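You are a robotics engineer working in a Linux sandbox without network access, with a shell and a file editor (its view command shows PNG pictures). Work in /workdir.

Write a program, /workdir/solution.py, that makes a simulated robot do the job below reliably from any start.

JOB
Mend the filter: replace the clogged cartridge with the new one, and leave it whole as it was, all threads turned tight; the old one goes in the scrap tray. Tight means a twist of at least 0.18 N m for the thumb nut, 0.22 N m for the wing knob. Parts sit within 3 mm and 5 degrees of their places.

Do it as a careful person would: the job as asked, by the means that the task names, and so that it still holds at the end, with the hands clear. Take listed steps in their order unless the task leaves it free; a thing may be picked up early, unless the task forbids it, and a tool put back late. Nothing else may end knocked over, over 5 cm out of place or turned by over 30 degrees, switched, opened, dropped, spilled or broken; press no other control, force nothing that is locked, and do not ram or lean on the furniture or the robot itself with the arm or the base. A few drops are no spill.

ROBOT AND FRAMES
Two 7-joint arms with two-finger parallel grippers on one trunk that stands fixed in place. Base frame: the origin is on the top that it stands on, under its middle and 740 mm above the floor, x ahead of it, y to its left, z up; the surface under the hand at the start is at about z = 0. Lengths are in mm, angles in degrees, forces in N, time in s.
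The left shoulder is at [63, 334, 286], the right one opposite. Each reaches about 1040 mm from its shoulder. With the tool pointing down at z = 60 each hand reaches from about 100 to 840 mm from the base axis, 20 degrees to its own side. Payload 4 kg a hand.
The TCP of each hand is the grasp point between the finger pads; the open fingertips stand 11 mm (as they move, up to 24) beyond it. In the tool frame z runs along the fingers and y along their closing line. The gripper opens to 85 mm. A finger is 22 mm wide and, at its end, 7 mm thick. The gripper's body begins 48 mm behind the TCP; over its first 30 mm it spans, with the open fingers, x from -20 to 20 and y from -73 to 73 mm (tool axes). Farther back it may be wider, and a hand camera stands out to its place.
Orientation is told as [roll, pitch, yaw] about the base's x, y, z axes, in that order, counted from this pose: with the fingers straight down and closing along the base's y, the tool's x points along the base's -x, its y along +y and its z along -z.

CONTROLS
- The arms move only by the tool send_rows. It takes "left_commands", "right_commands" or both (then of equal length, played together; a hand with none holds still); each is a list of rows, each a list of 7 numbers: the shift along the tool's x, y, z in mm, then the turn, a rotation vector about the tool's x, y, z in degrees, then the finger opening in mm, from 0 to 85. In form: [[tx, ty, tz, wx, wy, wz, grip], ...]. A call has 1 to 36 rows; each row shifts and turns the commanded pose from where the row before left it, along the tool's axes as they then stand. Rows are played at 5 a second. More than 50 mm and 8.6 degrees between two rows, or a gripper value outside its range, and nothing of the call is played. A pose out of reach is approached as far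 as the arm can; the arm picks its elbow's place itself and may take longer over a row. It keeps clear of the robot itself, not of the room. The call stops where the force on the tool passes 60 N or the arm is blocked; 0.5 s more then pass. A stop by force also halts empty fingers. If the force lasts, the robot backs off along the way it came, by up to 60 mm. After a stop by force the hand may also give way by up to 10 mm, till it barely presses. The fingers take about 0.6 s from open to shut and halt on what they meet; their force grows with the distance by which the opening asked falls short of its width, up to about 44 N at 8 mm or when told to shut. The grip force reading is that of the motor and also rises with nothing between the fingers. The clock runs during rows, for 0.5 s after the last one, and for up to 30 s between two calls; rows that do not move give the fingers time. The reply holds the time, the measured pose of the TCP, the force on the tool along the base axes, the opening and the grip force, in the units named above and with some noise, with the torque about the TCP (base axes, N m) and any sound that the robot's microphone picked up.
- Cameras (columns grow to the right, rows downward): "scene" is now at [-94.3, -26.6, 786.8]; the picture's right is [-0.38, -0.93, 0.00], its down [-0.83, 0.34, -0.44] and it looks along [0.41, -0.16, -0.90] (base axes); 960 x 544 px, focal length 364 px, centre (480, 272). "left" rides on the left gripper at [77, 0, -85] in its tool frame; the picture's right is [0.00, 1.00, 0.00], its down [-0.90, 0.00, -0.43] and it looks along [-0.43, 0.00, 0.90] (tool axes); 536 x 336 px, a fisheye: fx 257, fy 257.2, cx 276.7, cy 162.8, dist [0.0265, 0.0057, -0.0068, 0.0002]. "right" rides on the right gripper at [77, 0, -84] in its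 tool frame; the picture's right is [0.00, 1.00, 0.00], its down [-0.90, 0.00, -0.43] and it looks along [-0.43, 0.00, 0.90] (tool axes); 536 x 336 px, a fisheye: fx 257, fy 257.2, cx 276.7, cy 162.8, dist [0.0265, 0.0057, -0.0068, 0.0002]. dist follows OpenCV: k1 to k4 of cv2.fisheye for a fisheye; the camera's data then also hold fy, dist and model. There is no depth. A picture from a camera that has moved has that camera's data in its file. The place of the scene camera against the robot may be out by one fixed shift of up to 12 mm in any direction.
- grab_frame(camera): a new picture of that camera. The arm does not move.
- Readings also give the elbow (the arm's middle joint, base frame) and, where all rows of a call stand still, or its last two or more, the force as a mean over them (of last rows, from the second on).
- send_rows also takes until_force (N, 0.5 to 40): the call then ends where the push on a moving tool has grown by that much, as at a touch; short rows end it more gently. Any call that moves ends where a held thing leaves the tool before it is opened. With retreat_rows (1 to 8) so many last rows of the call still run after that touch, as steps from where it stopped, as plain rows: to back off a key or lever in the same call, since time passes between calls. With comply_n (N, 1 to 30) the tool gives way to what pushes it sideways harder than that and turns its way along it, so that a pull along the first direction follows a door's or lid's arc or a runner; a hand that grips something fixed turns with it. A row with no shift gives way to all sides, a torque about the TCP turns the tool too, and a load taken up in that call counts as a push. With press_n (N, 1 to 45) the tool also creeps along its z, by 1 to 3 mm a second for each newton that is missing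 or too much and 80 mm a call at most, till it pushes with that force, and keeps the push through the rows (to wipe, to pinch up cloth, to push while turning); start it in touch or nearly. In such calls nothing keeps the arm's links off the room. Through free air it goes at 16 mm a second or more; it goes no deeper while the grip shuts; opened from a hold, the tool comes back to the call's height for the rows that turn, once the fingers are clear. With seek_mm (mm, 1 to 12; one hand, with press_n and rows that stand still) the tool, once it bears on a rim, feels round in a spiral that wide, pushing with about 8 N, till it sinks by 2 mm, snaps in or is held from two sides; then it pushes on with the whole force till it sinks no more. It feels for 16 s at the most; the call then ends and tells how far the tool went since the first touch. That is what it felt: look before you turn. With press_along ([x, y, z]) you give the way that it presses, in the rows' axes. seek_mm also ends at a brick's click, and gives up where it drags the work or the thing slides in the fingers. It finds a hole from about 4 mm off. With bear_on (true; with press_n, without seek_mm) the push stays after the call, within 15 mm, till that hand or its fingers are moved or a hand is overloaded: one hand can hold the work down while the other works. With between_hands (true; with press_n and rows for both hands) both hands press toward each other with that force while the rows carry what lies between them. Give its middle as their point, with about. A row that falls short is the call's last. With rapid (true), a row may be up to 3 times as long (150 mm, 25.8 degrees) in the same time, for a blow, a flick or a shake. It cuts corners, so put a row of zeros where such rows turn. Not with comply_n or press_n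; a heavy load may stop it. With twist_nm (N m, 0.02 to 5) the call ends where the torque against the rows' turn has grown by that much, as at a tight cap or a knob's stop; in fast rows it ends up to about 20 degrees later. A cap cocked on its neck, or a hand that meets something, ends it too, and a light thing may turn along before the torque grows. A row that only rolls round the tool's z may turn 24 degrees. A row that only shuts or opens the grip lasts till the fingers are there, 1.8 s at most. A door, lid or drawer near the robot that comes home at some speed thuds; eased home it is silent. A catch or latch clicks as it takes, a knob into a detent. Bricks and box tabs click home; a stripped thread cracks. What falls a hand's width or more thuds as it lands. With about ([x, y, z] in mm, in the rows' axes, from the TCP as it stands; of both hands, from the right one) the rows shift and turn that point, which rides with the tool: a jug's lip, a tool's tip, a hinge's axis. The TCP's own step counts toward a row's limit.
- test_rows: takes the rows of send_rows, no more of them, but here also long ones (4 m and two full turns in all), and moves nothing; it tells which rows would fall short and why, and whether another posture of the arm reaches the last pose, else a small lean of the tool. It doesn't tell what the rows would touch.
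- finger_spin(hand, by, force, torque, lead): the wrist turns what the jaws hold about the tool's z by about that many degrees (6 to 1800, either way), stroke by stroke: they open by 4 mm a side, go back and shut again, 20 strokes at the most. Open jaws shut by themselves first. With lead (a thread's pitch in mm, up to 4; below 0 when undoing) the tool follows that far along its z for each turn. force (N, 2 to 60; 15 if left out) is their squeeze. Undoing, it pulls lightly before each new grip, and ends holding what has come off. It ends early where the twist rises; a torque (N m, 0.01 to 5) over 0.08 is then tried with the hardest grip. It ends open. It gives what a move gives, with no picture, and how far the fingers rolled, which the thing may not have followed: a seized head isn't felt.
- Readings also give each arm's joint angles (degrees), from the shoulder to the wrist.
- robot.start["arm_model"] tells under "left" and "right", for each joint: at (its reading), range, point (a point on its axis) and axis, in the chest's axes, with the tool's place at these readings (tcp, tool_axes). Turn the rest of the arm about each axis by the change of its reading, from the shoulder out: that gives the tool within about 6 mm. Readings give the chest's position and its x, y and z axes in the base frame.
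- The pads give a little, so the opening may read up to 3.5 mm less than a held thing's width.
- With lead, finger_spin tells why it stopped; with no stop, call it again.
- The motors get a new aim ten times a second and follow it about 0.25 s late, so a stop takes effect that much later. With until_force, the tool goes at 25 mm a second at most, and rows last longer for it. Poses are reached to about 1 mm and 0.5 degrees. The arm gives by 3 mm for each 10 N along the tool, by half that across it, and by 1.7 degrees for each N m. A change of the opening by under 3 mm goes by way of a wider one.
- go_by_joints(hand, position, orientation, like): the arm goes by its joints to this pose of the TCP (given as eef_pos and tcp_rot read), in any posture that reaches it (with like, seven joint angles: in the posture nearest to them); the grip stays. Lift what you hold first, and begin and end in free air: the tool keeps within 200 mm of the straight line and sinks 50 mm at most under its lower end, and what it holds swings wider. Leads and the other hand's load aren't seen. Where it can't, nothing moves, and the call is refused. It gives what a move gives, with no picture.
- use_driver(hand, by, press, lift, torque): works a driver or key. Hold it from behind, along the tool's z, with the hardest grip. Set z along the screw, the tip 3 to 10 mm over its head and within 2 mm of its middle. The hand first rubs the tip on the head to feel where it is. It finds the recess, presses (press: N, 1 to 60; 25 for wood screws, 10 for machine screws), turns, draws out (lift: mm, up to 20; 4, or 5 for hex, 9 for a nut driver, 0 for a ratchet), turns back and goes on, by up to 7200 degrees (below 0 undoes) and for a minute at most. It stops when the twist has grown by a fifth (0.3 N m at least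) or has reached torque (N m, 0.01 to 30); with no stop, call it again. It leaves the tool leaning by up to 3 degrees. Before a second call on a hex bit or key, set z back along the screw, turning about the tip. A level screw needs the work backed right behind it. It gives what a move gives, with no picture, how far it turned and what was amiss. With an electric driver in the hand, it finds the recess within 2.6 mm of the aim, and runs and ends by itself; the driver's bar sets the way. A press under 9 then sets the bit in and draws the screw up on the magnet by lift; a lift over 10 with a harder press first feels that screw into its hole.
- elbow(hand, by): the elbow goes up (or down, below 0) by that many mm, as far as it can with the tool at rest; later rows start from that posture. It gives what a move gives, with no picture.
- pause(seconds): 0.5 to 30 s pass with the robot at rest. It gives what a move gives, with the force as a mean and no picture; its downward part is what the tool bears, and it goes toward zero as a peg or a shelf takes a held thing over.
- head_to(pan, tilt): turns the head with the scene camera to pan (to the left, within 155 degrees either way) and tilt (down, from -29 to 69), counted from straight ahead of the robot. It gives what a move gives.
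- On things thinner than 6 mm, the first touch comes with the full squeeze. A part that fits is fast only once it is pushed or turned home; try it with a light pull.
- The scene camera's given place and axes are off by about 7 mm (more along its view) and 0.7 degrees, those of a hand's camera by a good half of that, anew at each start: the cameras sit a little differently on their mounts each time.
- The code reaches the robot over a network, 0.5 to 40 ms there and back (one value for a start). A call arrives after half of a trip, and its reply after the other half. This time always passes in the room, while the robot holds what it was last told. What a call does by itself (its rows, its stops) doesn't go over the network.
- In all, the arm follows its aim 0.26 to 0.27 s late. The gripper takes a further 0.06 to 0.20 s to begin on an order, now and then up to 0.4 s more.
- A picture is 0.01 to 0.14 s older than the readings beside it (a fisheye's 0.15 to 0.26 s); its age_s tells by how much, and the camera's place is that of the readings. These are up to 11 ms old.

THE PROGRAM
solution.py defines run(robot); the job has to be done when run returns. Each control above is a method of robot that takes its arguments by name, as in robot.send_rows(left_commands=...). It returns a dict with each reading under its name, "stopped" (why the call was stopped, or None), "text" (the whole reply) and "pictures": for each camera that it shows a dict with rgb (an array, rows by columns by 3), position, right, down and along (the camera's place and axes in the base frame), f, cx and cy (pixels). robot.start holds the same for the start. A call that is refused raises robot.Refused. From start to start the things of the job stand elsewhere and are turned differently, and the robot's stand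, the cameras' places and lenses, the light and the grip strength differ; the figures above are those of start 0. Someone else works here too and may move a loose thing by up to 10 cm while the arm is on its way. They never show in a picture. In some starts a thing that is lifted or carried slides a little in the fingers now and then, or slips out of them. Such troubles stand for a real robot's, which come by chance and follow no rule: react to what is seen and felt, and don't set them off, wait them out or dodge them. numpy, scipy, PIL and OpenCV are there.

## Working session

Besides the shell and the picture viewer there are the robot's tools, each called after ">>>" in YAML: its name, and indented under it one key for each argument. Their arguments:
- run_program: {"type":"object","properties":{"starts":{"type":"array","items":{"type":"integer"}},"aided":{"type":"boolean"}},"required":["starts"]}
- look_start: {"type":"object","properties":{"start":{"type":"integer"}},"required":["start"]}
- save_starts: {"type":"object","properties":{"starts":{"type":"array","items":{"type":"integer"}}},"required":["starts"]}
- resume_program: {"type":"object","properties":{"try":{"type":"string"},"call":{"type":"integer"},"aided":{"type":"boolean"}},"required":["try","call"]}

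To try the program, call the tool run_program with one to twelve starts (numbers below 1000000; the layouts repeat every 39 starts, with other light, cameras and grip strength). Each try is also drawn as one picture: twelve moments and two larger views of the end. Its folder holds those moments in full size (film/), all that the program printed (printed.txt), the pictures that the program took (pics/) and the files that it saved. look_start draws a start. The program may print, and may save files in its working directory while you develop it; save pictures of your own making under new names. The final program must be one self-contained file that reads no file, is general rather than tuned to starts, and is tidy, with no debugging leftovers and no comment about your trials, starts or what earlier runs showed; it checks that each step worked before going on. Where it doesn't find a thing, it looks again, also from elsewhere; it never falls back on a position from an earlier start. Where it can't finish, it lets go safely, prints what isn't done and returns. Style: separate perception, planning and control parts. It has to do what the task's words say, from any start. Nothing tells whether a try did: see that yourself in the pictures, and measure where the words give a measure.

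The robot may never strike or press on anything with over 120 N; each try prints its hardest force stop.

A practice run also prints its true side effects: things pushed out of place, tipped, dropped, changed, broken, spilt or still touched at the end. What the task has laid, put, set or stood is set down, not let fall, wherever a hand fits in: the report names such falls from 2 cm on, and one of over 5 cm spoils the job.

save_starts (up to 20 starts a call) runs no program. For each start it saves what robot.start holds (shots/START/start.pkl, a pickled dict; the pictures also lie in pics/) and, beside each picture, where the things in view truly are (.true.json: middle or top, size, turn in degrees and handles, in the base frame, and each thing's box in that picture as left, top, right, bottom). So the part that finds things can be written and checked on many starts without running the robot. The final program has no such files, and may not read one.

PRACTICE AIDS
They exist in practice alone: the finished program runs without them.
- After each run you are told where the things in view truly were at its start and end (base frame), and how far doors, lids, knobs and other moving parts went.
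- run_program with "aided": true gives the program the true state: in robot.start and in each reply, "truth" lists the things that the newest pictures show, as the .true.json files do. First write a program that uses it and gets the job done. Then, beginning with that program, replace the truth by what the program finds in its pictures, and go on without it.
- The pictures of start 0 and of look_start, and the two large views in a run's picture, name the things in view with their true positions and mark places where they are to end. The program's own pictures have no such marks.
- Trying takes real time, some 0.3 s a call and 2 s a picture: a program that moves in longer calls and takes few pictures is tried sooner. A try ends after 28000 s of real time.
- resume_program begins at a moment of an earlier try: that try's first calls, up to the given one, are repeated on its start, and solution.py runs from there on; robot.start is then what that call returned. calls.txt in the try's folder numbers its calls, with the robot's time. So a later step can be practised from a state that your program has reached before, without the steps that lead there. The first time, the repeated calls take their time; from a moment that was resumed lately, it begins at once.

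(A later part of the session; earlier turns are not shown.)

View /workdir/pics/m.png

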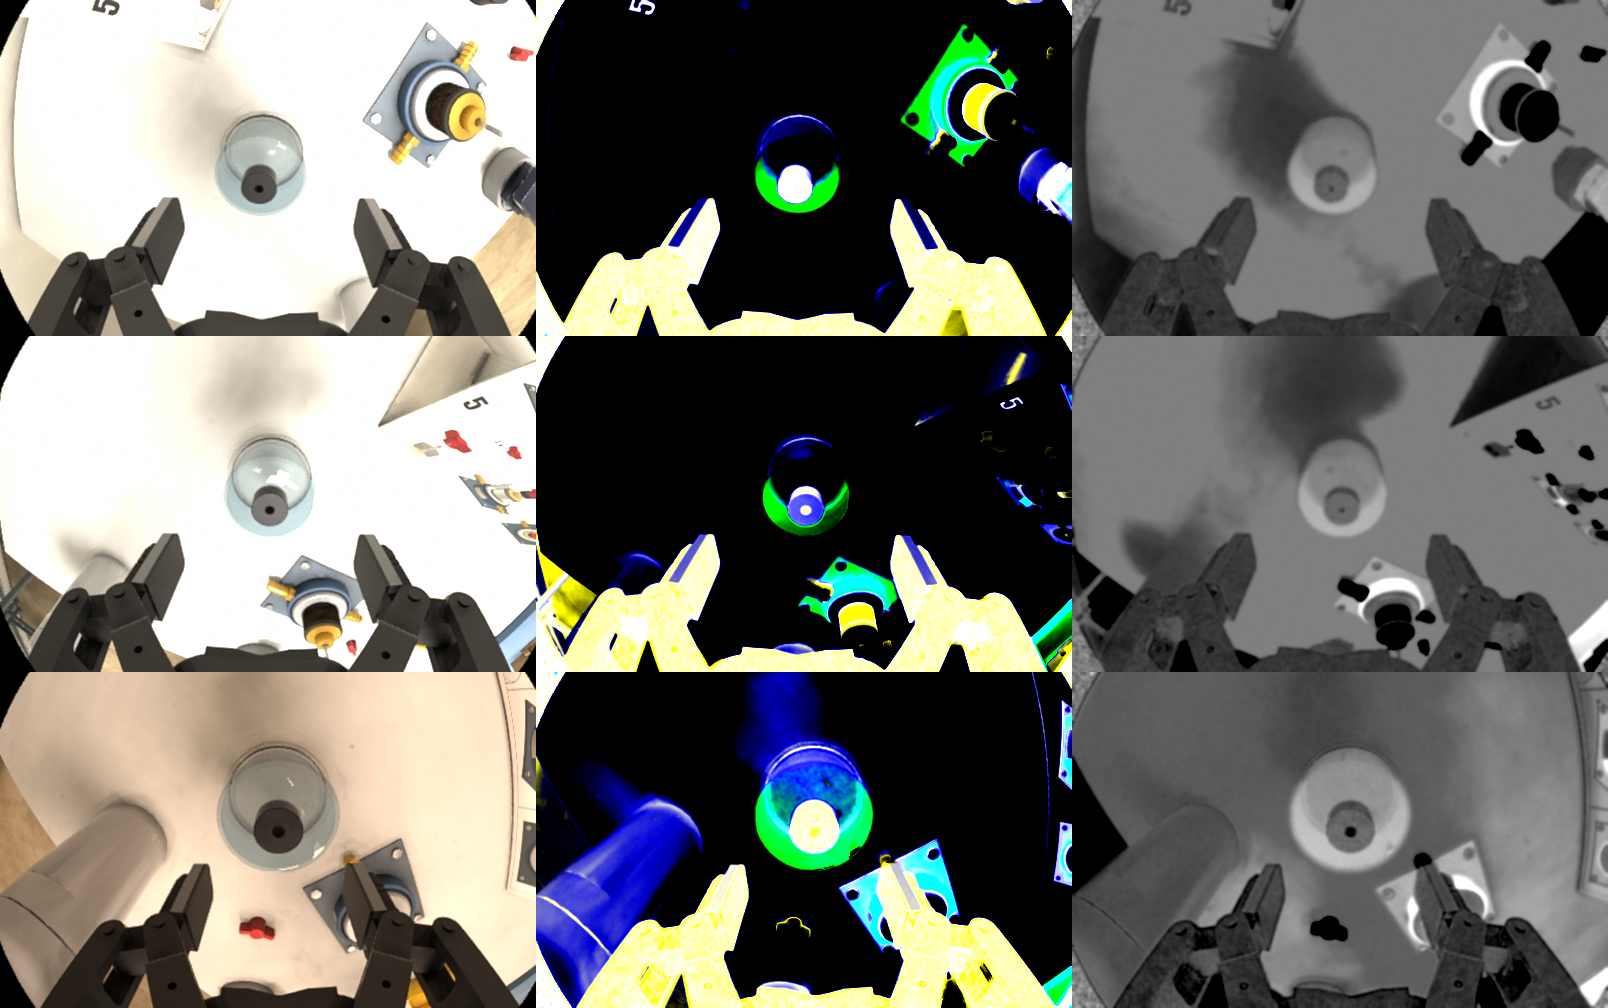

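```bash
cd /workdir; ls; wc -l src/*.py; cat src/a_base.py
```

```text
brk.py
brk2.py
brk3.py
cam.py
core.py
dbg.sh
dev.py
ed.py
exp.py
flip.py
kin.py
lg.py
lib0.py
mk.py
mont.py
only_survey.py
pics
res.py
runs
sab.py
shots
solution.py
src
src_v1
src_v2
src_v3
start0
t1.py
t10.py
t11.py
t12.py
t13.py
t14.py
t15.py
t16.py
t17.py
t18.py
t19.py
t2.py
t20.py
t21.py
t22.py
t23.py
t24.py
t25.py
t26.py
t27.py
t28.py
t29.py
t3.py
t30.py
t4.py
t5.py
t6.py
t7.py
t8.py
t9.py
t_util.py
tab.py
tri.py
  274 src/a_base.py
  420 src/b_see.py
  277 src/c_plan.py
  666 src/d_control.py
 1637 total
"""Mend the pump inlet filter: swap its cartridge and turn both threads tight.

The file has four parts: what is known of the things, perception, planning and control.
Lengths are in mm, angles in degrees. A tool pose is (x, y, z, yaw, lean): the fingers
close across the yaw's direction, and the wrist leans towards it.
"""
import contextlib
import itertools
from dataclasses import dataclass

import cv2
import numpy as np
from scipy import ndimage
from scipy.optimize import least_squares
from scipy.spatial.transform import Rotation


class Trouble(Exception):
    """A step of the job could not be done."""


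class NoWay(Trouble):
    """The arm cannot get there safely."""


class Lost(Trouble):
    """The part is no longer between the fingers."""


# ======================================================================================
# Geometry and the things of the job
# ======================================================================================

def wrap(angle, period=360.0):
    return (angle + period / 2) % period - period / 2


def heading(angle):
    angle = np.radians(angle)
    return np.stack([np.cos(angle), np.sin(angle)], -1)


def bearing(vector):
    return np.degrees(np.arctan2(vector[1], vector[0]))


def turn(axis, angle):
    return Rotation.from_euler(axis, angle, degrees=True).as_matrix()


def tool_axes(yaw, lean):
    """The tool's x, y and z as columns; takes arrays as well."""
    yaw, lean = np.broadcast_arrays(np.radians(yaw), np.radians(lean))
    cy, sy, cl, sl = np.cos(yaw), np.sin(yaw), np.cos(lean), np.sin(lean)
    rows = [[-cl * cy, -sy, -sl * cy], [-cl * sy, cy, -sl * sy], [sl, 0 * sl, -cl]]
    return np.stack([np.stack(row, -1) for row in rows], -2)


def ring(radius, z, count=32):
    return np.c_[radius * heading(np.arange(count) * 360.0 / count), np.full(count, float(z))]


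def cylinder(radius, bottom, top):
    return np.vstack([ring(radius, bottom), ring(radius, top)])


def rectangle(half_x, half_y, z, count=6):
    corners = np.array([[1, 1], [-1, 1], [-1, -1], [1, -1], [1, 1]]) * [half_x, half_y]
    outline = np.vstack([np.linspace(a, b, count, endpoint=False) for a, b in zip(corners, corners[1:])])
    return np.c_[outline, np.full(len(outline), float(z))]


def box(half_x, half_y, bottom, top):
    return np.vstack([rectangle(half_x, half_y, bottom), rectangle(half_x, half_y, top)])


def round_box(half_x, half_y, radius, bottom, top):
    corners = box(half_x - radius, half_y - radius, bottom, top)[::6]
    return (corners[:, None] + ring(radius, 0, 12)).reshape(-1, 3)


def finger_tip(gap):
    """How far the fingertips stand beyond the TCP at this opening."""
    return 11 + 13 * np.sqrt(max(0.0, 1 - (gap / 85) ** 2))


@dataclass
class Place:
    """Where a thing is: the middle of its foot, and its axes as columns."""
    origin: np.ndarray
    axes: np.ndarray

    @classmethod
    def upright(cls, xy, z=0.0, yaw=0.0):
        return cls(np.array([xy[0], xy[1], z], float), turn("z", yaw))

    @classmethod
    def of_tool(cls, pose):
        return cls(np.array(pose[:3], float), tool_axes(pose[3], pose[4]))

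    @property
    def xy(self):
        return self.origin[:2]

    @property
    def z(self):
        return self.origin[2]

    @property
    def yaw(self):
        return bearing(self.axes[:, 0])

    @property
    def tilt(self):
        return np.degrees(np.arccos(np.clip(self.axes[2, 2], -1, 1)))

    @property
    def is_upturned(self):
        return self.tilt > 150

    @property
    def tool_pose(self):
        axes = self.axes
        return np.r_[self.origin, bearing(axes[:, 1]) - 90, np.degrees(np.arctan2(axes[2, 0], -axes[2, 2]))]

    @property
    def inverse(self):
        return Place(-self.origin @ self.axes, self.axes.T)

    def __matmul__(self, other):
        return Place(self.put(other.origin), self.axes @ other.axes)

    def lowest(self, points):
        return self.put(points)[:, 2].min()

    def put(self, points):
        return np.asarray(points) @ self.axes.T + self.origin

    def nudged(self, change, about=np.zeros(3)):
        """Shifted, and turned about a point by a rotation vector, all in its own axes."""
        spin = Rotation.from_rotvec(change[3:6], degrees=True).as_matrix()
        return self @ Place(change[:3] + about - spin @ about, spin)

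    def apart(self, other):
        """The distance and the angle between two places."""
        angle = Rotation.from_matrix(self.axes.T @ other.axes).magnitude()
        return np.linalg.norm(self.origin - other.origin), np.degrees(angle)


@dataclass(eq=False)
class Part:
    """A thing of the job. Its own frame has the origin in the middle of its foot, z up."""
    name: str
    marks: dict             # the convex pieces that show each of its colours
    veils: tuple = ()       # pieces of no telling colour; with those of the first colour, they are all of it
    seat: float = 0.0       # height of its foot in the whole filter
    entry: float = 0.0      # height of its foot where, on its way down, it first needs to be centred
    grip: float = 0.0       # height of the TCP over its foot
    lean: float = 0.0       # of the hand that holds it
    width: float = 0.0      # between the fingers
    opening: float = 0.0    # that goes round it
    handle: tuple = ()      # where it is taken when it has toppled: height, distance from its axis, and width
    rim: tuple = ()         # the same, if it stands upside down and the handle is out of reach
    lying: float = 90.0     # the tilt at which it rests on its side
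    pitch: float = 0.0      # of its thread
    travel: float = 0.0     # along its thread, from seated to free
    twist: float = 0.0      # N m from which it is tight
    period: float = 0.0     # of the yaws at which the hand fits it; 0 if it is round
    has_top: bool = True    # False if it is the same either way up

    def __post_init__(self):
        self.solids = [*next(iter(self.marks.values())), *self.veils]
        self.points = np.vstack(self.solids)
        self.radius = np.linalg.norm(self.points[:, :2], axis=1).max()
        self.height = self.points[:, 2].max()
        self.middle = np.array([0.0, 0.0, self.height / 2])


REACH = 1150.0              # nothing farther from the robot belongs to the job
TRAY_FLOOR = 4.0
TRAY_SIDES = (73.0, 63.5)   # half lengths
PLATE = (75.0, 65.0, 4.0)   # half length along the hose barbs, half width, thickness
HEAD_RADIUS = 50.0
HEAD_TOP = 35.0
ROD_TOP = 130.0

FILTER = Part("filter", {
    "slate": [box(*PLATE[:2], 0, 8), cylinder(HEAD_RADIUS, 0, HEAD_TOP)],
    "brass": [box(24, 9, 8, 26) + [side * 73, 0, 0] for side in (-1, 1)],
    "black": [cylinder(HEAD_RADIUS, 0, HEAD_TOP), cylinder(4, 0, ROD_TOP)]})
KNOB = Part("wing knob", {
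    "red": [np.vstack([ring(11.1, 0), ring(8.7, 23)]), np.vstack([box(20.6, 3.3, 8, 23), box(23, 3.3, 12, 21.4)])]},
    seat=116, entry=ROD_TOP, grip=27, width=20, opening=60, handle=(17, 0, 46),
    pitch=1.0, travel=6.2, twist=0.22, period=180)
BOWL = Part("bowl", {
    "glass": [np.vstack([ring(47.5, 0), ring(46.4, 69), ring(42, 72)]), cylinder(16.7, 70, 88.5)],
    "black": [cylinder(16.7, 70, 88.5)]},
    seat=28, entry=60, grip=99, width=34, opening=62, handle=(88, 0, 34), rim=(10, 46, 3))
NUT = Part("thumb nut", {"brass": [cylinder(25, 0, 3.3), cylinder(12.7, 0, 19)]},
           seat=75, entry=ROD_TOP, grip=29, width=24.5, opening=42, handle=(2, 0, 50), lying=125,
           pitch=1.25, travel=7.8, twist=0.18)
CARTRIDGE = dict(seat=HEAD_TOP, entry=45, grip=27, lean=35, width=55.3, opening=80, handle=(20, 0, 57),
                 has_top=False)
OLD = Part("clogged cartridge", {"black": [cylinder(28.9, 0, 40)]}, **CARTRIDGE)
NEW = Part("new cartridge", {"black": [cylinder(28.9, 0, 5), cylinder(28.9, 35, 40)]},
           veils=(cylinder(27.5, 5, 35),), **CARTRIDGE)
TRAY = Part("scrap tray", {"yellow": [round_box(*TRAY_SIDES, 6, 0, 39)]}, period=90)


class Kinematics:
    """One arm's joints and links; all methods work on many postures at once."""

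    HAND = np.array([[0, 45, -8, 14], [0, -45, -8, 14], [0, 52, -38, 20], [0, -52, -38, 20],
                     [0, 50, -65, 24], [0, -50, -65, 24], [0, 0, -70, 26], [0, 0, -110, 42],
                     [77, 0, -85, 20], [50, 0, -105, 20], [55, 25, -160, 28], [55, -25, -160, 28],
                     [0, 0, -150, 46], [0, 0, -200, 48], [0, 0, -255, 48]], float)

    def __init__(self, start, side):
        model = start["arm_model"][side]
        chest, origin = np.array(start["chest axes"]).T, np.array(start["chest position"])
        self.zero = np.array(model["at"], float)
        self.limits = np.array(model["range"], float)
        self.points = np.array(model["point"]) @ chest.T + origin
        self.directions = np.array(model["axis"]) @ chest.T
        self.directions /= np.linalg.norm(self.directions, axis=1, keepdims=True)
        self.tcp = chest @ model["tcp"] + origin
        self.axes = chest @ np.array(model["tool_axes"]).T
        self.shoulder = self.points[1]

    def forward(self, joints):
        """The TCP, the tool's axes, and a point and the direction of each joint's axis."""
        spin, shift = np.tile(np.eye(3), (len(joints), 1, 1)), np.zeros((len(joints), 3))
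        points, directions = [], []
        for point, direction, angle in zip(self.points, self.directions, np.radians(joints - self.zero).T):
            points.append(spin @ point + shift)
            directions.append(spin @ direction)
            spin = spin @ Rotation.from_rotvec(np.outer(angle, direction)).as_matrix()
            shift = points[-1] - spin @ point
        return spin @ self.tcp + shift, spin @ self.axes, np.stack(points, 1), np.stack(directions, 1)

    def follow(self, joints, poses):
        """One step of least joint motion towards the poses, as the arm's controller takes it."""
        tcp, axes, points, directions = self.forward(joints)
        jacobian = np.concatenate([np.cross(directions, tcp[:, None] - points) / 1000, directions], 2)
        twist = tool_axes(poses[:, 3], poses[:, 4]) @ axes.transpose(0, 2, 1)
        error = np.c_[(poses[:, :3] - tcp) / 1000, Rotation.from_matrix(twist).as_rotvec()]
        gram = jacobian.transpose(0, 2, 1) @ jacobian + 2e-5 * np.eye(6)
        return joints + np.degrees(jacobian @ np.linalg.solve(gram, error[..., None]))[..., 0]

    def balls(self, joints):
        """The TCP, and balls (x, y, z, radius) that stand for the hand, forearm and upper arm."""
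        tcp, axes, points, _ = self.forward(joints)
        hand = self.HAND[:, :3] @ axes.transpose(0, 2, 1) + tcp[:, None]
        share = np.linspace(0, 1, 7)[:-1, None]
        links = [points[:, [a]] + share * (points[:, [b]] - points[:, [a]]) for a, b in ((5, 3), (3, 1))]
        radii = np.r_[self.HAND[:, 3], np.full(2 * len(share), 54.0)]
        centres = np.concatenate([hand, *links], 1)
        return tcp, np.concatenate([centres, np.tile(radii[:, None], (len(joints), 1, 1))], 2)

    def elbow_swing(self, joints):
        """How far the elbow is from the upright plane through the shoulder and the wrist."""
        points = self.forward(joints)[2]
        wrist, elbow = (points[:, joint, :2] - points[:, 1, :2] for joint in (5, 3))
        return (wrist[:, 0] * elbow[:, 1] - wrist[:, 1] * elbow[:, 0]) / np.linalg.norm(wrist, axis=1)

    def base_balls(self):
        return np.array([[*self.shoulder[:2], z, 54.0] for z in np.linspace(0, self.shoulder[2], 8)])


def stand_balls():
    """Balls that stand for the post between the arms and the pole that carries the head."""
    post = [[0, 0, 25, 54], [45, 0, 92, 30], [10, 0, 92, 32], [-30, 0, 70, 45]]
    pole = np.linspace([-20, 0, 120, 24], [-150, 0, 660, 24], 20)
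    return np.vstack([post, pole])
```

```bash
cd /workdir; cat src/b_see.py
```

```text
# ======================================================================================
# Perception
# ======================================================================================

class View:
    """A picture with its camera. `mount` is the camera's error: shift and turn in its own axes."""

    def __init__(self, picture, mount=np.zeros(6)):
        self.picture = picture
        self.rgb = np.asarray(picture["rgb"], np.float32)
        self.size = self.rgb.shape[1], self.rgb.shape[0]
        self.focal = np.array([picture["f"], picture.get("fy", picture["f"])], float)
        self.centre = np.array([picture["cx"], picture["cy"]], float)
        self.fisheye = np.array(picture["dist"], float) if picture.get("model") == "fisheye" else None
        self.remount(mount)

    def remount(self, mount):
        axes = np.array([self.picture[key] for key in ("right", "down", "along")], float)
        self.position = np.array(self.picture["position"], float) + mount[:3] @ axes
        self.axes = Rotation.from_rotvec(np.radians(mount[3:])).as_matrix() @ axes

    def _bend(self, angle):
        return angle * np.polyval(np.r_[self.fisheye[::-1], 1.0], angle ** 2)

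    def project(self, points):
        local = (np.asarray(points, float) - self.position) @ self.axes.T
        if self.fisheye is None:
            scale = 1 / np.maximum(local[..., 2], 1.0)
        else:
            aside = np.hypot(local[..., 0], local[..., 1]) + 1e-9
            scale = self._bend(np.minimum(np.arctan2(aside, local[..., 2]), 1.6)) / aside
        return local[..., :2] * scale[..., None] * self.focal + self.centre

    def rays(self, pixels):
        flat = (np.asarray(pixels, float) - self.centre) / self.focal
        bent = np.linalg.norm(flat, axis=-1, keepdims=True) + 1e-9
        angle = np.arctan(bent) if self.fisheye is None else bent
        for _ in range(0 if self.fisheye is None else 6):
            angle = angle * bent / self._bend(angle)
        return np.concatenate([flat / bent * np.sin(angle), np.cos(angle)], -1) @ self.axes

    def on_level(self, pixels, z):
        rays = self.rays(pixels)
        return self.position + rays * (z - self.position[2]) / np.minimum(rays[..., 2:], -1e-3)

    def sample(self, image, pixels, outside=0.0):
        grid = np.asarray(pixels, np.float32)
        return cv2.remap(image, grid[..., 0], grid[..., 1], cv2.INTER_LINEAR, borderValue=(outside,) * 3)

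    def pixel_grid(self, step):
        columns, rows = (np.arange(0, length, step) + (step - 1) / 2 for length in self.size)
        return np.stack(np.meshgrid(columns, rows), -1)

    def behind(self, balls):
        """Mask of the pixels that look at one of the balls."""
        offsets = balls[:, :3] - self.position
        distances = np.linalg.norm(offsets, axis=1)
        limits = np.sqrt(np.clip(distances ** 2 - balls[:, 3] ** 2, 0, None))
        coarse = (self.rays(self.pixel_grid(4)) @ offsets.T > limits).any(-1)
        return cv2.resize(coarse.astype(np.uint8), self.size, interpolation=cv2.INTER_NEAREST) > 0

    def beyond_lens(self):
        """Mask of the black corners of a fisheye's picture."""
        return np.linalg.norm(self.pixel_grid(1) - self.centre, axis=-1) > 1.1 * self.focal[0]

    def _outlines(self, solids, place):
        """The solids' points in the picture, and the solids' indices from far to near."""
        points = [place.put(solid) for solid in solids]
        order = np.argsort([-np.linalg.norm(solid.mean(0) - self.position) for solid in points])
        return [np.clip(self.project(solid), -4000, 4000).astype(np.float32) for solid in points], list(order)

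    def patch(self, solids, place, veils=()):
        """The window of the picture that holds the solids, and their mask within it, less what the veils hide."""
        flats, order = self._outlines([*solids, *veils], place)
        first = np.clip(np.vstack(flats).min(0).astype(int) - 1, 0, np.subtract(self.size, 1))
        last = np.clip(np.vstack(flats).max(0).astype(int) + 2, first + 1, self.size)
        mask = np.zeros((last - first)[::-1], np.uint8)
        for index in order:
            hull = cv2.convexHull(np.round((flats[index] - first) * 8).astype(np.int32))
            cv2.fillConvexPoly(mask, hull, int(index < len(solids)), shift=3)
        return np.s_[first[1]:last[1], first[0]:last[0]], mask > 0

    def covered(self, solids, place, margin=0):
        """Mask of the pixels that show the solids."""
        mask = np.zeros(self.size[::-1], np.uint8)
        window, mask[window] = self.patch(solids, place)
        return cv2.dilate(mask, np.ones((2 * margin + 1,) * 2, np.uint8)) > 0

    def contour(self, solids, place, veils=(), spacing=2.0):
        """Points of the solids' joint outline, in their own frame, and its outward normals."""
        flats, order = self._outlines([*solids, *veils], place)
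        hulls = [cv2.convexHull(flat, returnPoints=False)[:, 0] for flat in flats]
        points, normals = [], []
        for index, (solid, flat, hull) in enumerate(zip(solids, flats, hulls)):
            loop = np.r_[hull, hull[0]]
            steps = np.diff(flat[loop], axis=0)
            lengths = np.r_[0, np.cumsum(np.linalg.norm(steps, axis=1))]
            at = np.linspace(0, lengths[-1], int(np.clip(lengths[-1] / spacing, 12, 400)), endpoint=False)
            own = np.stack([np.interp(at, lengths, column) for column in solid[loop].T], 1)
            along = steps[np.minimum(np.searchsorted(lengths, at, "right") - 1, len(steps) - 1)]
            outward = along[:, ::-1] * [1, -1] / (np.linalg.norm(along, axis=1, keepdims=True) + 1e-9)
            beyond = self.project(place.put(own)) + 1.5 * outward
            others = [flats[other][hulls[other]] for other in order
                      if other in order[order.index(index) + 1:] or index != other < len(solids)]
            bare = [all(cv2.pointPolygonTest(other, tuple(pixel), False) < 0 for other in others) for pixel in beyond]
            points.append(own[bare])
            normals.append(outward[bare])
        return np.vstack(points), np.vstack(normals)


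class Colours:
    """How much each pixel looks like one of the job's colours, from 0 to 1, in the table's light."""

    ALIKE = {"red": {"red"}, "brass": {"brass", "yellow"}, "yellow": {"brass", "yellow"},
             "black": {"black"}, "glass": {"black", "slate"}}

    def __init__(self, view, hidden):
        rgb = cv2.GaussianBlur(view.rgb, (0, 0), 0.6)
        ground = view.on_level(view.pixel_grid(4), 0.0)
        near = (ground[..., 0] > 0) & (ground[..., 0] < 900) & (np.abs(ground[..., 1]) < 380) & ~hidden[::4, ::4]
        samples = rgb[::4, ::4][near if near.sum() > 300 else ~hidden[::4, ::4]]
        weakest = samples.min(1)
        white = np.median(samples[weakest >= np.percentile(weakest, 60)], axis=0)
        self.balanced = rgb / white
        self.light = self.balanced.mean(2)
        red, green, blue = np.moveaxis(self.balanced, 2, 0)
        self.redness = (red - green) / (red + green + 0.06)
        self.yellowness = (green - blue) / (green + blue + 0.06)
        self.blueness = cv2.GaussianBlur((blue - red) / (blue + red + 0.06), (0, 0), 1.0)

    @staticmethod
    def _ramp(value, low, high):
        return np.clip((value - low) / (high - low), 0, 1).astype(np.float32)

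    def __getitem__(self, colour):
        ramp, redness, yellowness = self._ramp, self.redness, self.yellowness
        if colour == "red":
            return ramp(redness, 0.2, 0.4) * ramp(redness - yellowness, 0.0, 0.2)
        if colour == "yellow":
            return ramp(yellowness, 0.2, 0.4) * ramp(redness, 0.35, 0.25)
        if colour == "brass":
            return ramp(yellowness, 0.1, 0.3) * ramp(redness, 0.35, 0.25)
        if colour == "black":
            grey = ramp(np.maximum(redness, yellowness), 0.4, 0.25) * ramp(self.blueness, 0.06, 0.035)
            return ramp(self.light, 0.55, 0.35) * grey
        if colour == "glass":
            return np.maximum(ramp(self.light, 0.92, 0.82) * ramp(self.blueness, 0.012, 0.03), self["black"])
        if colour == "slate":
            return ramp(self.light, 0.7, 0.55) * ramp(np.maximum(redness, yellowness), 0.1, 0.03)
        return ramp(self.light, 0.4, 0.6) * ramp(np.maximum(abs(redness), abs(yellowness)), 0.09, 0.05)


def blobs(evidence, least=6):
    """The area and middle of each patch in an evidence image, the largest first."""
    _, _, stats, middles = cv2.connectedComponentsWithStats((evidence > 0.5).astype(np.uint8))
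    patches = [(area, middle) for area, middle in zip(stats[1:, cv2.CC_STAT_AREA], middles[1:]) if area >= least]
    return sorted(patches, key=lambda patch: -patch[0])


class Outline:
    """The outline of some solids in a picture, matched to the edges of their colour."""

    SHIFT = 24      # pixels by which a first guess may be out

    def __init__(self, picture, solids, colour, hidden, veils=()):
        self.view, self.rgb, self.solids, self.veils = picture.view, picture.colours.balanced, solids, veils
        self.evidence, self.hidden = picture.colours[colour], hidden
        shown = self.evidence * ~hidden
        self.filled = np.maximum(shown, ndimage.binary_fill_holes(shown > 0.5))
        self.gain = np.pad((2 * self.filled - 1) * ~hidden, self.SHIFT).astype(np.float32)

    def match(self, place, reach):
        """Seeks, along each normal, the step from the colour to something else."""
        points, normals = self.view.contour(self.solids, place, self.veils)
        pixels = self.view.project(place.put(points))
        offsets = np.arange(-reach - 2, reach + 2.1, 0.5)
        lines = pixels[:, None] + offsets[:, None] * normals[:, None]
        rgb, inside = self.view.sample(self.rgb, lines), self.view.sample(self.evidence, lines)
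        covered = self.view.sample(self.hidden.astype(np.float32), lines, 1.0) > 0
        step = np.linalg.norm(rgb[:, 6:-2] - rgb[:, 2:-6], axis=2)
        fits = inside[:, :-8] * (1 - 0.7 * inside[:, 8:]) * ~(covered[:, :-8] | covered[:, 8:])
        rows, best = np.arange(len(pixels)), (np.sqrt(step) * fits).argmax(1)
        near = np.clip(best[:, None] + np.arange(-4, 5), 0, step.shape[1] - 1)
        peak = step[rows[:, None], near]
        weights = np.clip(peak - 0.5 * peak.max(1, keepdims=True), 1e-9, None)
        targets = pixels + (offsets[4:-4][near] * weights).sum(1)[:, None] / weights.sum(1)[:, None] * normals
        self.in_view = ~covered[:, len(offsets) // 2 - 4:len(offsets) // 2 + 5].any(1)
        found = (fits[rows, best] > 0.35) & (step[rows, best] > 0.05) & self.in_view
        self.points, self.normals, self.targets = points[found], normals[found], targets[found]

    def gaps(self, place):
        return ((self.view.project(place.put(self.points)) - self.targets) * self.normals).sum(1)

    def quality(self, place):
        """The share of the outline in view that lies on an edge; less where little is in view."""
        on_edge = np.count_nonzero(np.abs(self.gaps(place)) < 1.5)
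        return on_edge / max(np.count_nonzero(self.in_view), 0.4 * len(self.in_view))

    def inside(self, place):
        """The evidence at the pixels within the outline."""
        window, mask = self.view.patch(self.solids, place, self.veils)
        return self.filled[window][mask & ~self.hidden[window]]

    def aligned(self, place, pixel, z):
        """The place, shifted on the level `z` near the pixel to where it covers the colour best."""
        (rows, columns), mask = self.view.patch(self.solids, place, self.veils)
        around = self.gain[rows.start:rows.stop + 2 * self.SHIFT, columns.start:columns.stop + 2 * self.SHIFT]
        gains = cv2.matchTemplate(around, mask.astype(np.float32), cv2.TM_CCORR)
        shifts = np.indices(gains.shape)[::-1].reshape(2, -1).T - self.SHIFT
        shift = shifts[(gains.ravel() - (shifts ** 2).sum(1) / 20).argmax()]
        return Place(place.origin + self.view.on_level(pixel + shift, z) - self.view.on_level(pixel, z), place.axes)


def fit(outlines, placer, guess, leeway, reaches):
    """The values, within about `leeway` of the guess, for which `placer` puts each outline on its edges."""
    values = guess = np.array(guess, float)

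    def misses(trial):
        gaps = [outline.gaps(place) for outline, place in zip(outlines, placer(trial))]
        return np.concatenate(gaps + [(trial - guess) / leeway])

    for reach in reaches:
        for outline, place in zip(outlines, placer(values)):
            outline.match(place, reach)
        values = least_squares(misses, values, loss="soft_l1", f_scale=0.5, max_nfev=15).x
    return values


def calibrate(pictures, guess):
    """The filter's place, the knob's, and the hand camera's error, from views of the whole filter."""
    def placer(values):
        for picture in pictures:
            picture.view.remount(values[4:])
        return ([Place.upright(values, 0.0, values[2])] * len(pictures)
                + [Place.upright(values, KNOB.seat, values[3])] * len(pictures))

    outlines, upper = [], [*FILTER.marks["brass"], *FILTER.marks["black"], cylinder(BOWL.radius, 0, 110)]
    for picture in pictures:
        hidden = picture.hidden | picture.view.covered(upper, guess, 4)
        outlines.append(Outline(picture, [box(*PLATE[:2], 0, PLATE[2])], "slate", hidden))
    leeway = np.array([30, 30, 30, 90, 4, 4, 4, 0.6, 0.6, 0.6])
    values = fit(outlines, placer, [*guess.xy, guess.yaw, 0, *np.zeros(6)], leeway, (12, 8, 4))
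    knobs = [Outline(picture, KNOB.solids, "red", picture.hidden) for picture in pictures]
    values[3] = max(np.arange(0, 180, 5.0), key=lambda yaw: sum(
        outline.inside(Place.upright(values, KNOB.seat, yaw)).sum() for outline in knobs))
    values = fit(outlines + knobs, placer, values, leeway, (6, 3, 2))
    places = placer(values)
    quality = np.mean([outline.quality(place) for outline, place in zip(outlines + knobs, places)])
    return places[0], places[-1], values[4:], quality


def finger_solids(gap):
    """The fingers of a hand with this opening, in the tool's frame."""
    def slab(z, inner, outer):
        return rectangle(12, (outer - inner) / 2, z) + [0, (inner + outer) / 2, 0]

    tip, face = finger_tip(gap), gap / 2
    pad = np.vstack([slab(tip - 2, face, face + 9), slab(tip - 16, face, face + 13), slab(tip - 44, face, face + 13)])
    links = np.vstack([slab(tip - 34, face + 2, 0.85 * face + 36), slab(-80, face / 2, 86)])
    return [solid * [1, side, 1] for solid in (pad, links) for side in (-1, 1)] + [box(20, 30, -80, -55)]


class Picture:
    """A view, its colours, and the mask of what the robot itself hides in it."""

    def __init__(self, view, hidden):
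        self.view, self.hidden, self.colours = view, hidden, Colours(view, hidden)

    def masked(self, things, colours=None, margin=2):
        """The robot's mask together with the things, or with what they show of some colours."""
        mask = self.hidden.copy()
        for thing, place in things:
            for colour, solids in thing.marks.items():
                if colours is None or colour in colours:
                    mask |= self.view.covered([*solids, *thing.veils], place, margin)
        return mask

    def find_filter(self):
        """The whole filter: a red knob at its height over a slate plate with two brass barbs."""
        view, (half_x, half_y, top) = self.view, PLATE
        plate = np.array([[x, y, top] for x in np.linspace(6 - half_x, half_x - 6, 14)
                          for y in np.linspace(6 - half_y, half_y - 6, 12) if np.hypot(x, y) > 55 and abs(y) > 12])
        barbs = np.array([[side * x, 0, 18] for side in (-1, 1) for x in (62, 72, 82, 90)], float)
        around = np.array([point for point in rectangle(half_x + 10, half_y + 10, 0, 10) if abs(point[1]) > 16])
        probes = [(plate, self.colours["slate"], 0.4), (barbs, self.colours["brass"], 0.3),
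                  (around, self.colours["table"], 0.3)]
        shifts = np.stack(np.meshgrid(*[np.arange(-12, 13, 4.0)] * 2, [0.0]), -1).reshape(-1, 1, 3)
        best, found = 0.55, None
        for _, middle in blobs(self.colours["red"])[:15]:
            foot = view.on_level(middle, KNOB.seat + 0.7 * KNOB.height) * [1, 1, 0]
            for yaw in np.arange(0, 180, 5.0) if np.linalg.norm(foot) < REACH else []:
                scores = sum(weight * view.sample(colour, view.project(points @ turn("z", yaw).T + foot + shifts)).mean(1)
                             for points, colour, weight in probes)
                if scores.max() > best:
                    best, found = scores.max(), Place.upright(foot + shifts[scores.argmax(), 0], yaw=yaw)
        return found


class Finder:
    """Fits a part's shape to its colours in some pictures.
    The other things are masked; with `alike_only`, just where they could be taken for the part."""

    # How far a fit may shift and turn the part, in its own axes.
    ON_TABLE = np.array([100, 100, 0, 0, 0, 100.0])
    ANYHOW = np.array([30, 30, 30, 40, 40, 40.0])

    def __init__(self, part, pictures, others=(), alike_only=False):
        self.part = part
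        self.outlines = [
            Outline(picture, solids, colour, picture.masked(others, Colours.ALIKE[colour] if alike_only else None),
                    part.veils)
            for picture in pictures for colour, solids in part.marks.items()]

    def attitudes(self, toppled):
        """Ways in which the part may be turned, about as far apart as a fit can bridge."""
        part, step = self.part, 30.0 if toppled else 15.0
        tilts = np.arange(0, 181 if part.has_top else 91, step) if toppled else [0.0]
        return [turn("ZYZ", [way, tilt, spin]) for tilt in tilts
                for way in np.linspace(0, 360, max(1, round(360 / step * np.sin(np.radians(tilt)))), endpoint=False)
                for spin in (np.arange(0, 180, step) if part.period else [0.0])]

    def overlap(self, place):
        return sum((2 * outline.inside(place) - 1).sum() for outline in self.outlines)

    def guesses(self, allowed, toppled=False, levels=(0.0,)):
        """For each patch of the part's colour, the ways of resting on a level that cover it best.
        `allowed` tells whether the part may rest at a point."""
        part, attitudes, guesses, taken = self.part, self.attitudes(toppled), [], []
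        for outline in self.outlines[::len(part.marks)]:
            for (area, pixel), level in itertools.product(blobs(outline.filled, 20)[:25], levels):
                ground = np.r_[outline.view.on_level(pixel, level + part.middle[2])[:2], level]
                usual = len(outline.inside(Place.upright(ground, level)))
                if allowed(ground) and (0.08 if toppled and part.veils else 0.3) < area / max(usual, 1) < 3 and all(
                        np.linalg.norm(ground - other) > 8 for other in taken):
                    taken.append(ground)
                    places = []
                    for axes in attitudes:
                        z = level - ((part.points - part.middle) @ axes[2]).min()
                        place = Place(outline.view.on_level(pixel, z) - axes @ part.middle, axes)
                        places.append(outline.aligned(place, pixel, z))
                    guesses += sorted(places, key=self.overlap)[-4 if toppled else -1:]
        return guesses

    def refine(self, guess, leeway):
        """The place near the guess that fits best, and how well it fits, from 0 to 1.
        A guess that lies on the table stays on it."""
        def placer(values):
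            place = guess.nudged(np.eye(6)[leeway > 0].T @ values, self.part.middle)
            lowest = place.lowest(self.part.points)
            place.origin[2] -= lowest if on_table else min(lowest, 0.0)
            return itertools.repeat(place)

        on_table = guess.lowest(self.part.points) < 1
        area = max(outline.view.patch(self.part.solids, guess)[1].sum() for outline in self.outlines)
        reach = float(np.clip(np.sqrt(area) / 5, 3, 14))
        values = fit(self.outlines, placer, 0 * leeway[leeway > 0], leeway[leeway > 0], (reach, reach, reach / 2 + 1, 3, 2))
        place = next(placer(values))
        insides = [outline.inside(place) for outline in self.outlines]
        return place, np.mean([outline.quality(place) * inside.sum() / max(len(inside), 1)
                               for outline, inside in zip(self.outlines, insides)])

    def ranked(self, guesses, leeway, least):
        """The refined guesses that fit at least so well, with their scores, the best first."""
        fits = [self.refine(guess, leeway) for guess in guesses]
        return sorted((pair for pair in fits if pair[1] >= least), key=lambda pair: -pair[1])


def locate(part, pictures, spot, things, may_rest_at):
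    """How a part may lie near a spot, loose or on the rod: places with their scores, the best first."""
    axis = dict(things)[FILTER].xy
    finder = Finder(part, pictures, things, alike_only=True)
    guesses = finder.guesses(lambda point: np.linalg.norm(point[:2] - spot) < 110 and may_rest_at(point),
                             toppled=True, levels=(0.0, HEAD_TOP, NUT.seat, KNOB.seat))
    fits = finder.ranked(sorted(guesses, key=finder.overlap)[-14:], Finder.ANYHOW, 0.0)
    if np.linalg.norm(spot - axis) < 110:
        finder = Finder(part, pictures)
        guesses = [max((Place.upright(axis, z) @ Place(np.zeros(3), axes) for axes in finder.attitudes(False)),
                       key=finder.overlap) for z in {part.seat, part.seat + 8, part.entry}]
        fits += finder.ranked(guesses, Finder.ANYHOW, 0.0)
    return sorted(fits, key=lambda pair: -pair[1])


class TableMap:
    """Where the table is bare, and where something unknown stands on it or the table ends."""

    CELL, CORNER, SHAPE = 5.0, np.array([-250.0, -800.0]), (290, 320)

    def __init__(self, picture, things):
        view, light, seed = picture.view, picture.colours.light, dict(things)[FILTER].xy
        known = ndimage.binary_dilation(picture.hidden, iterations=6) | picture.masked(things, margin=6)
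        slope = ndimage.gaussian_gradient_magnitude(np.log(light + 0.05), 1.0)
        marked = ((slope > 0.035) | (picture.colours["table"] < 0.5)) & ~known
        cells = np.stack([*np.indices(self.SHAPE), np.zeros(self.SHAPE)], -1) * self.CELL + [*self.CORNER, 0]
        pixels = view.project(cells)
        seen = view.sample((~picture.hidden).astype(np.float32), pixels) > 0.99
        marked = view.sample(marked.astype(np.float32), pixels) > 0.3
        labels, _ = ndimage.label(ndimage.binary_dilation(marked))
        marked &= np.bincount(labels.ravel())[labels] > 60
        labels, _ = ndimage.label(self._distance(marked) > 45)
        around = labels[np.linalg.norm(cells[..., :2] - seed, axis=-1) < 150]
        table = self._distance(labels == np.bincount(around[around > 0], minlength=2).argmax()) <= 45
        self.bare = self._distance(~(table & seen))
        self.open = self._distance(~table & seen) - self._distance(table | ~seen)

    def _distance(self, mask):
        return ndimage.distance_transform_edt(~mask) * self.CELL

    def _at(self, field, xy):
        index = np.clip(np.round((np.asarray(xy) - self.CORNER) / self.CELL).astype(int), 0, np.array(self.SHAPE) - 1)
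        return field[index[..., 0], index[..., 1]]

    def bare_radius(self, xy):
        """How far round the points the table was seen to be bare."""
        return self._at(self.bare, xy)

    def open_radius(self, xy):
        """How far the points are from anything unknown; below zero within it."""
        return self._at(self.open, xy)
```

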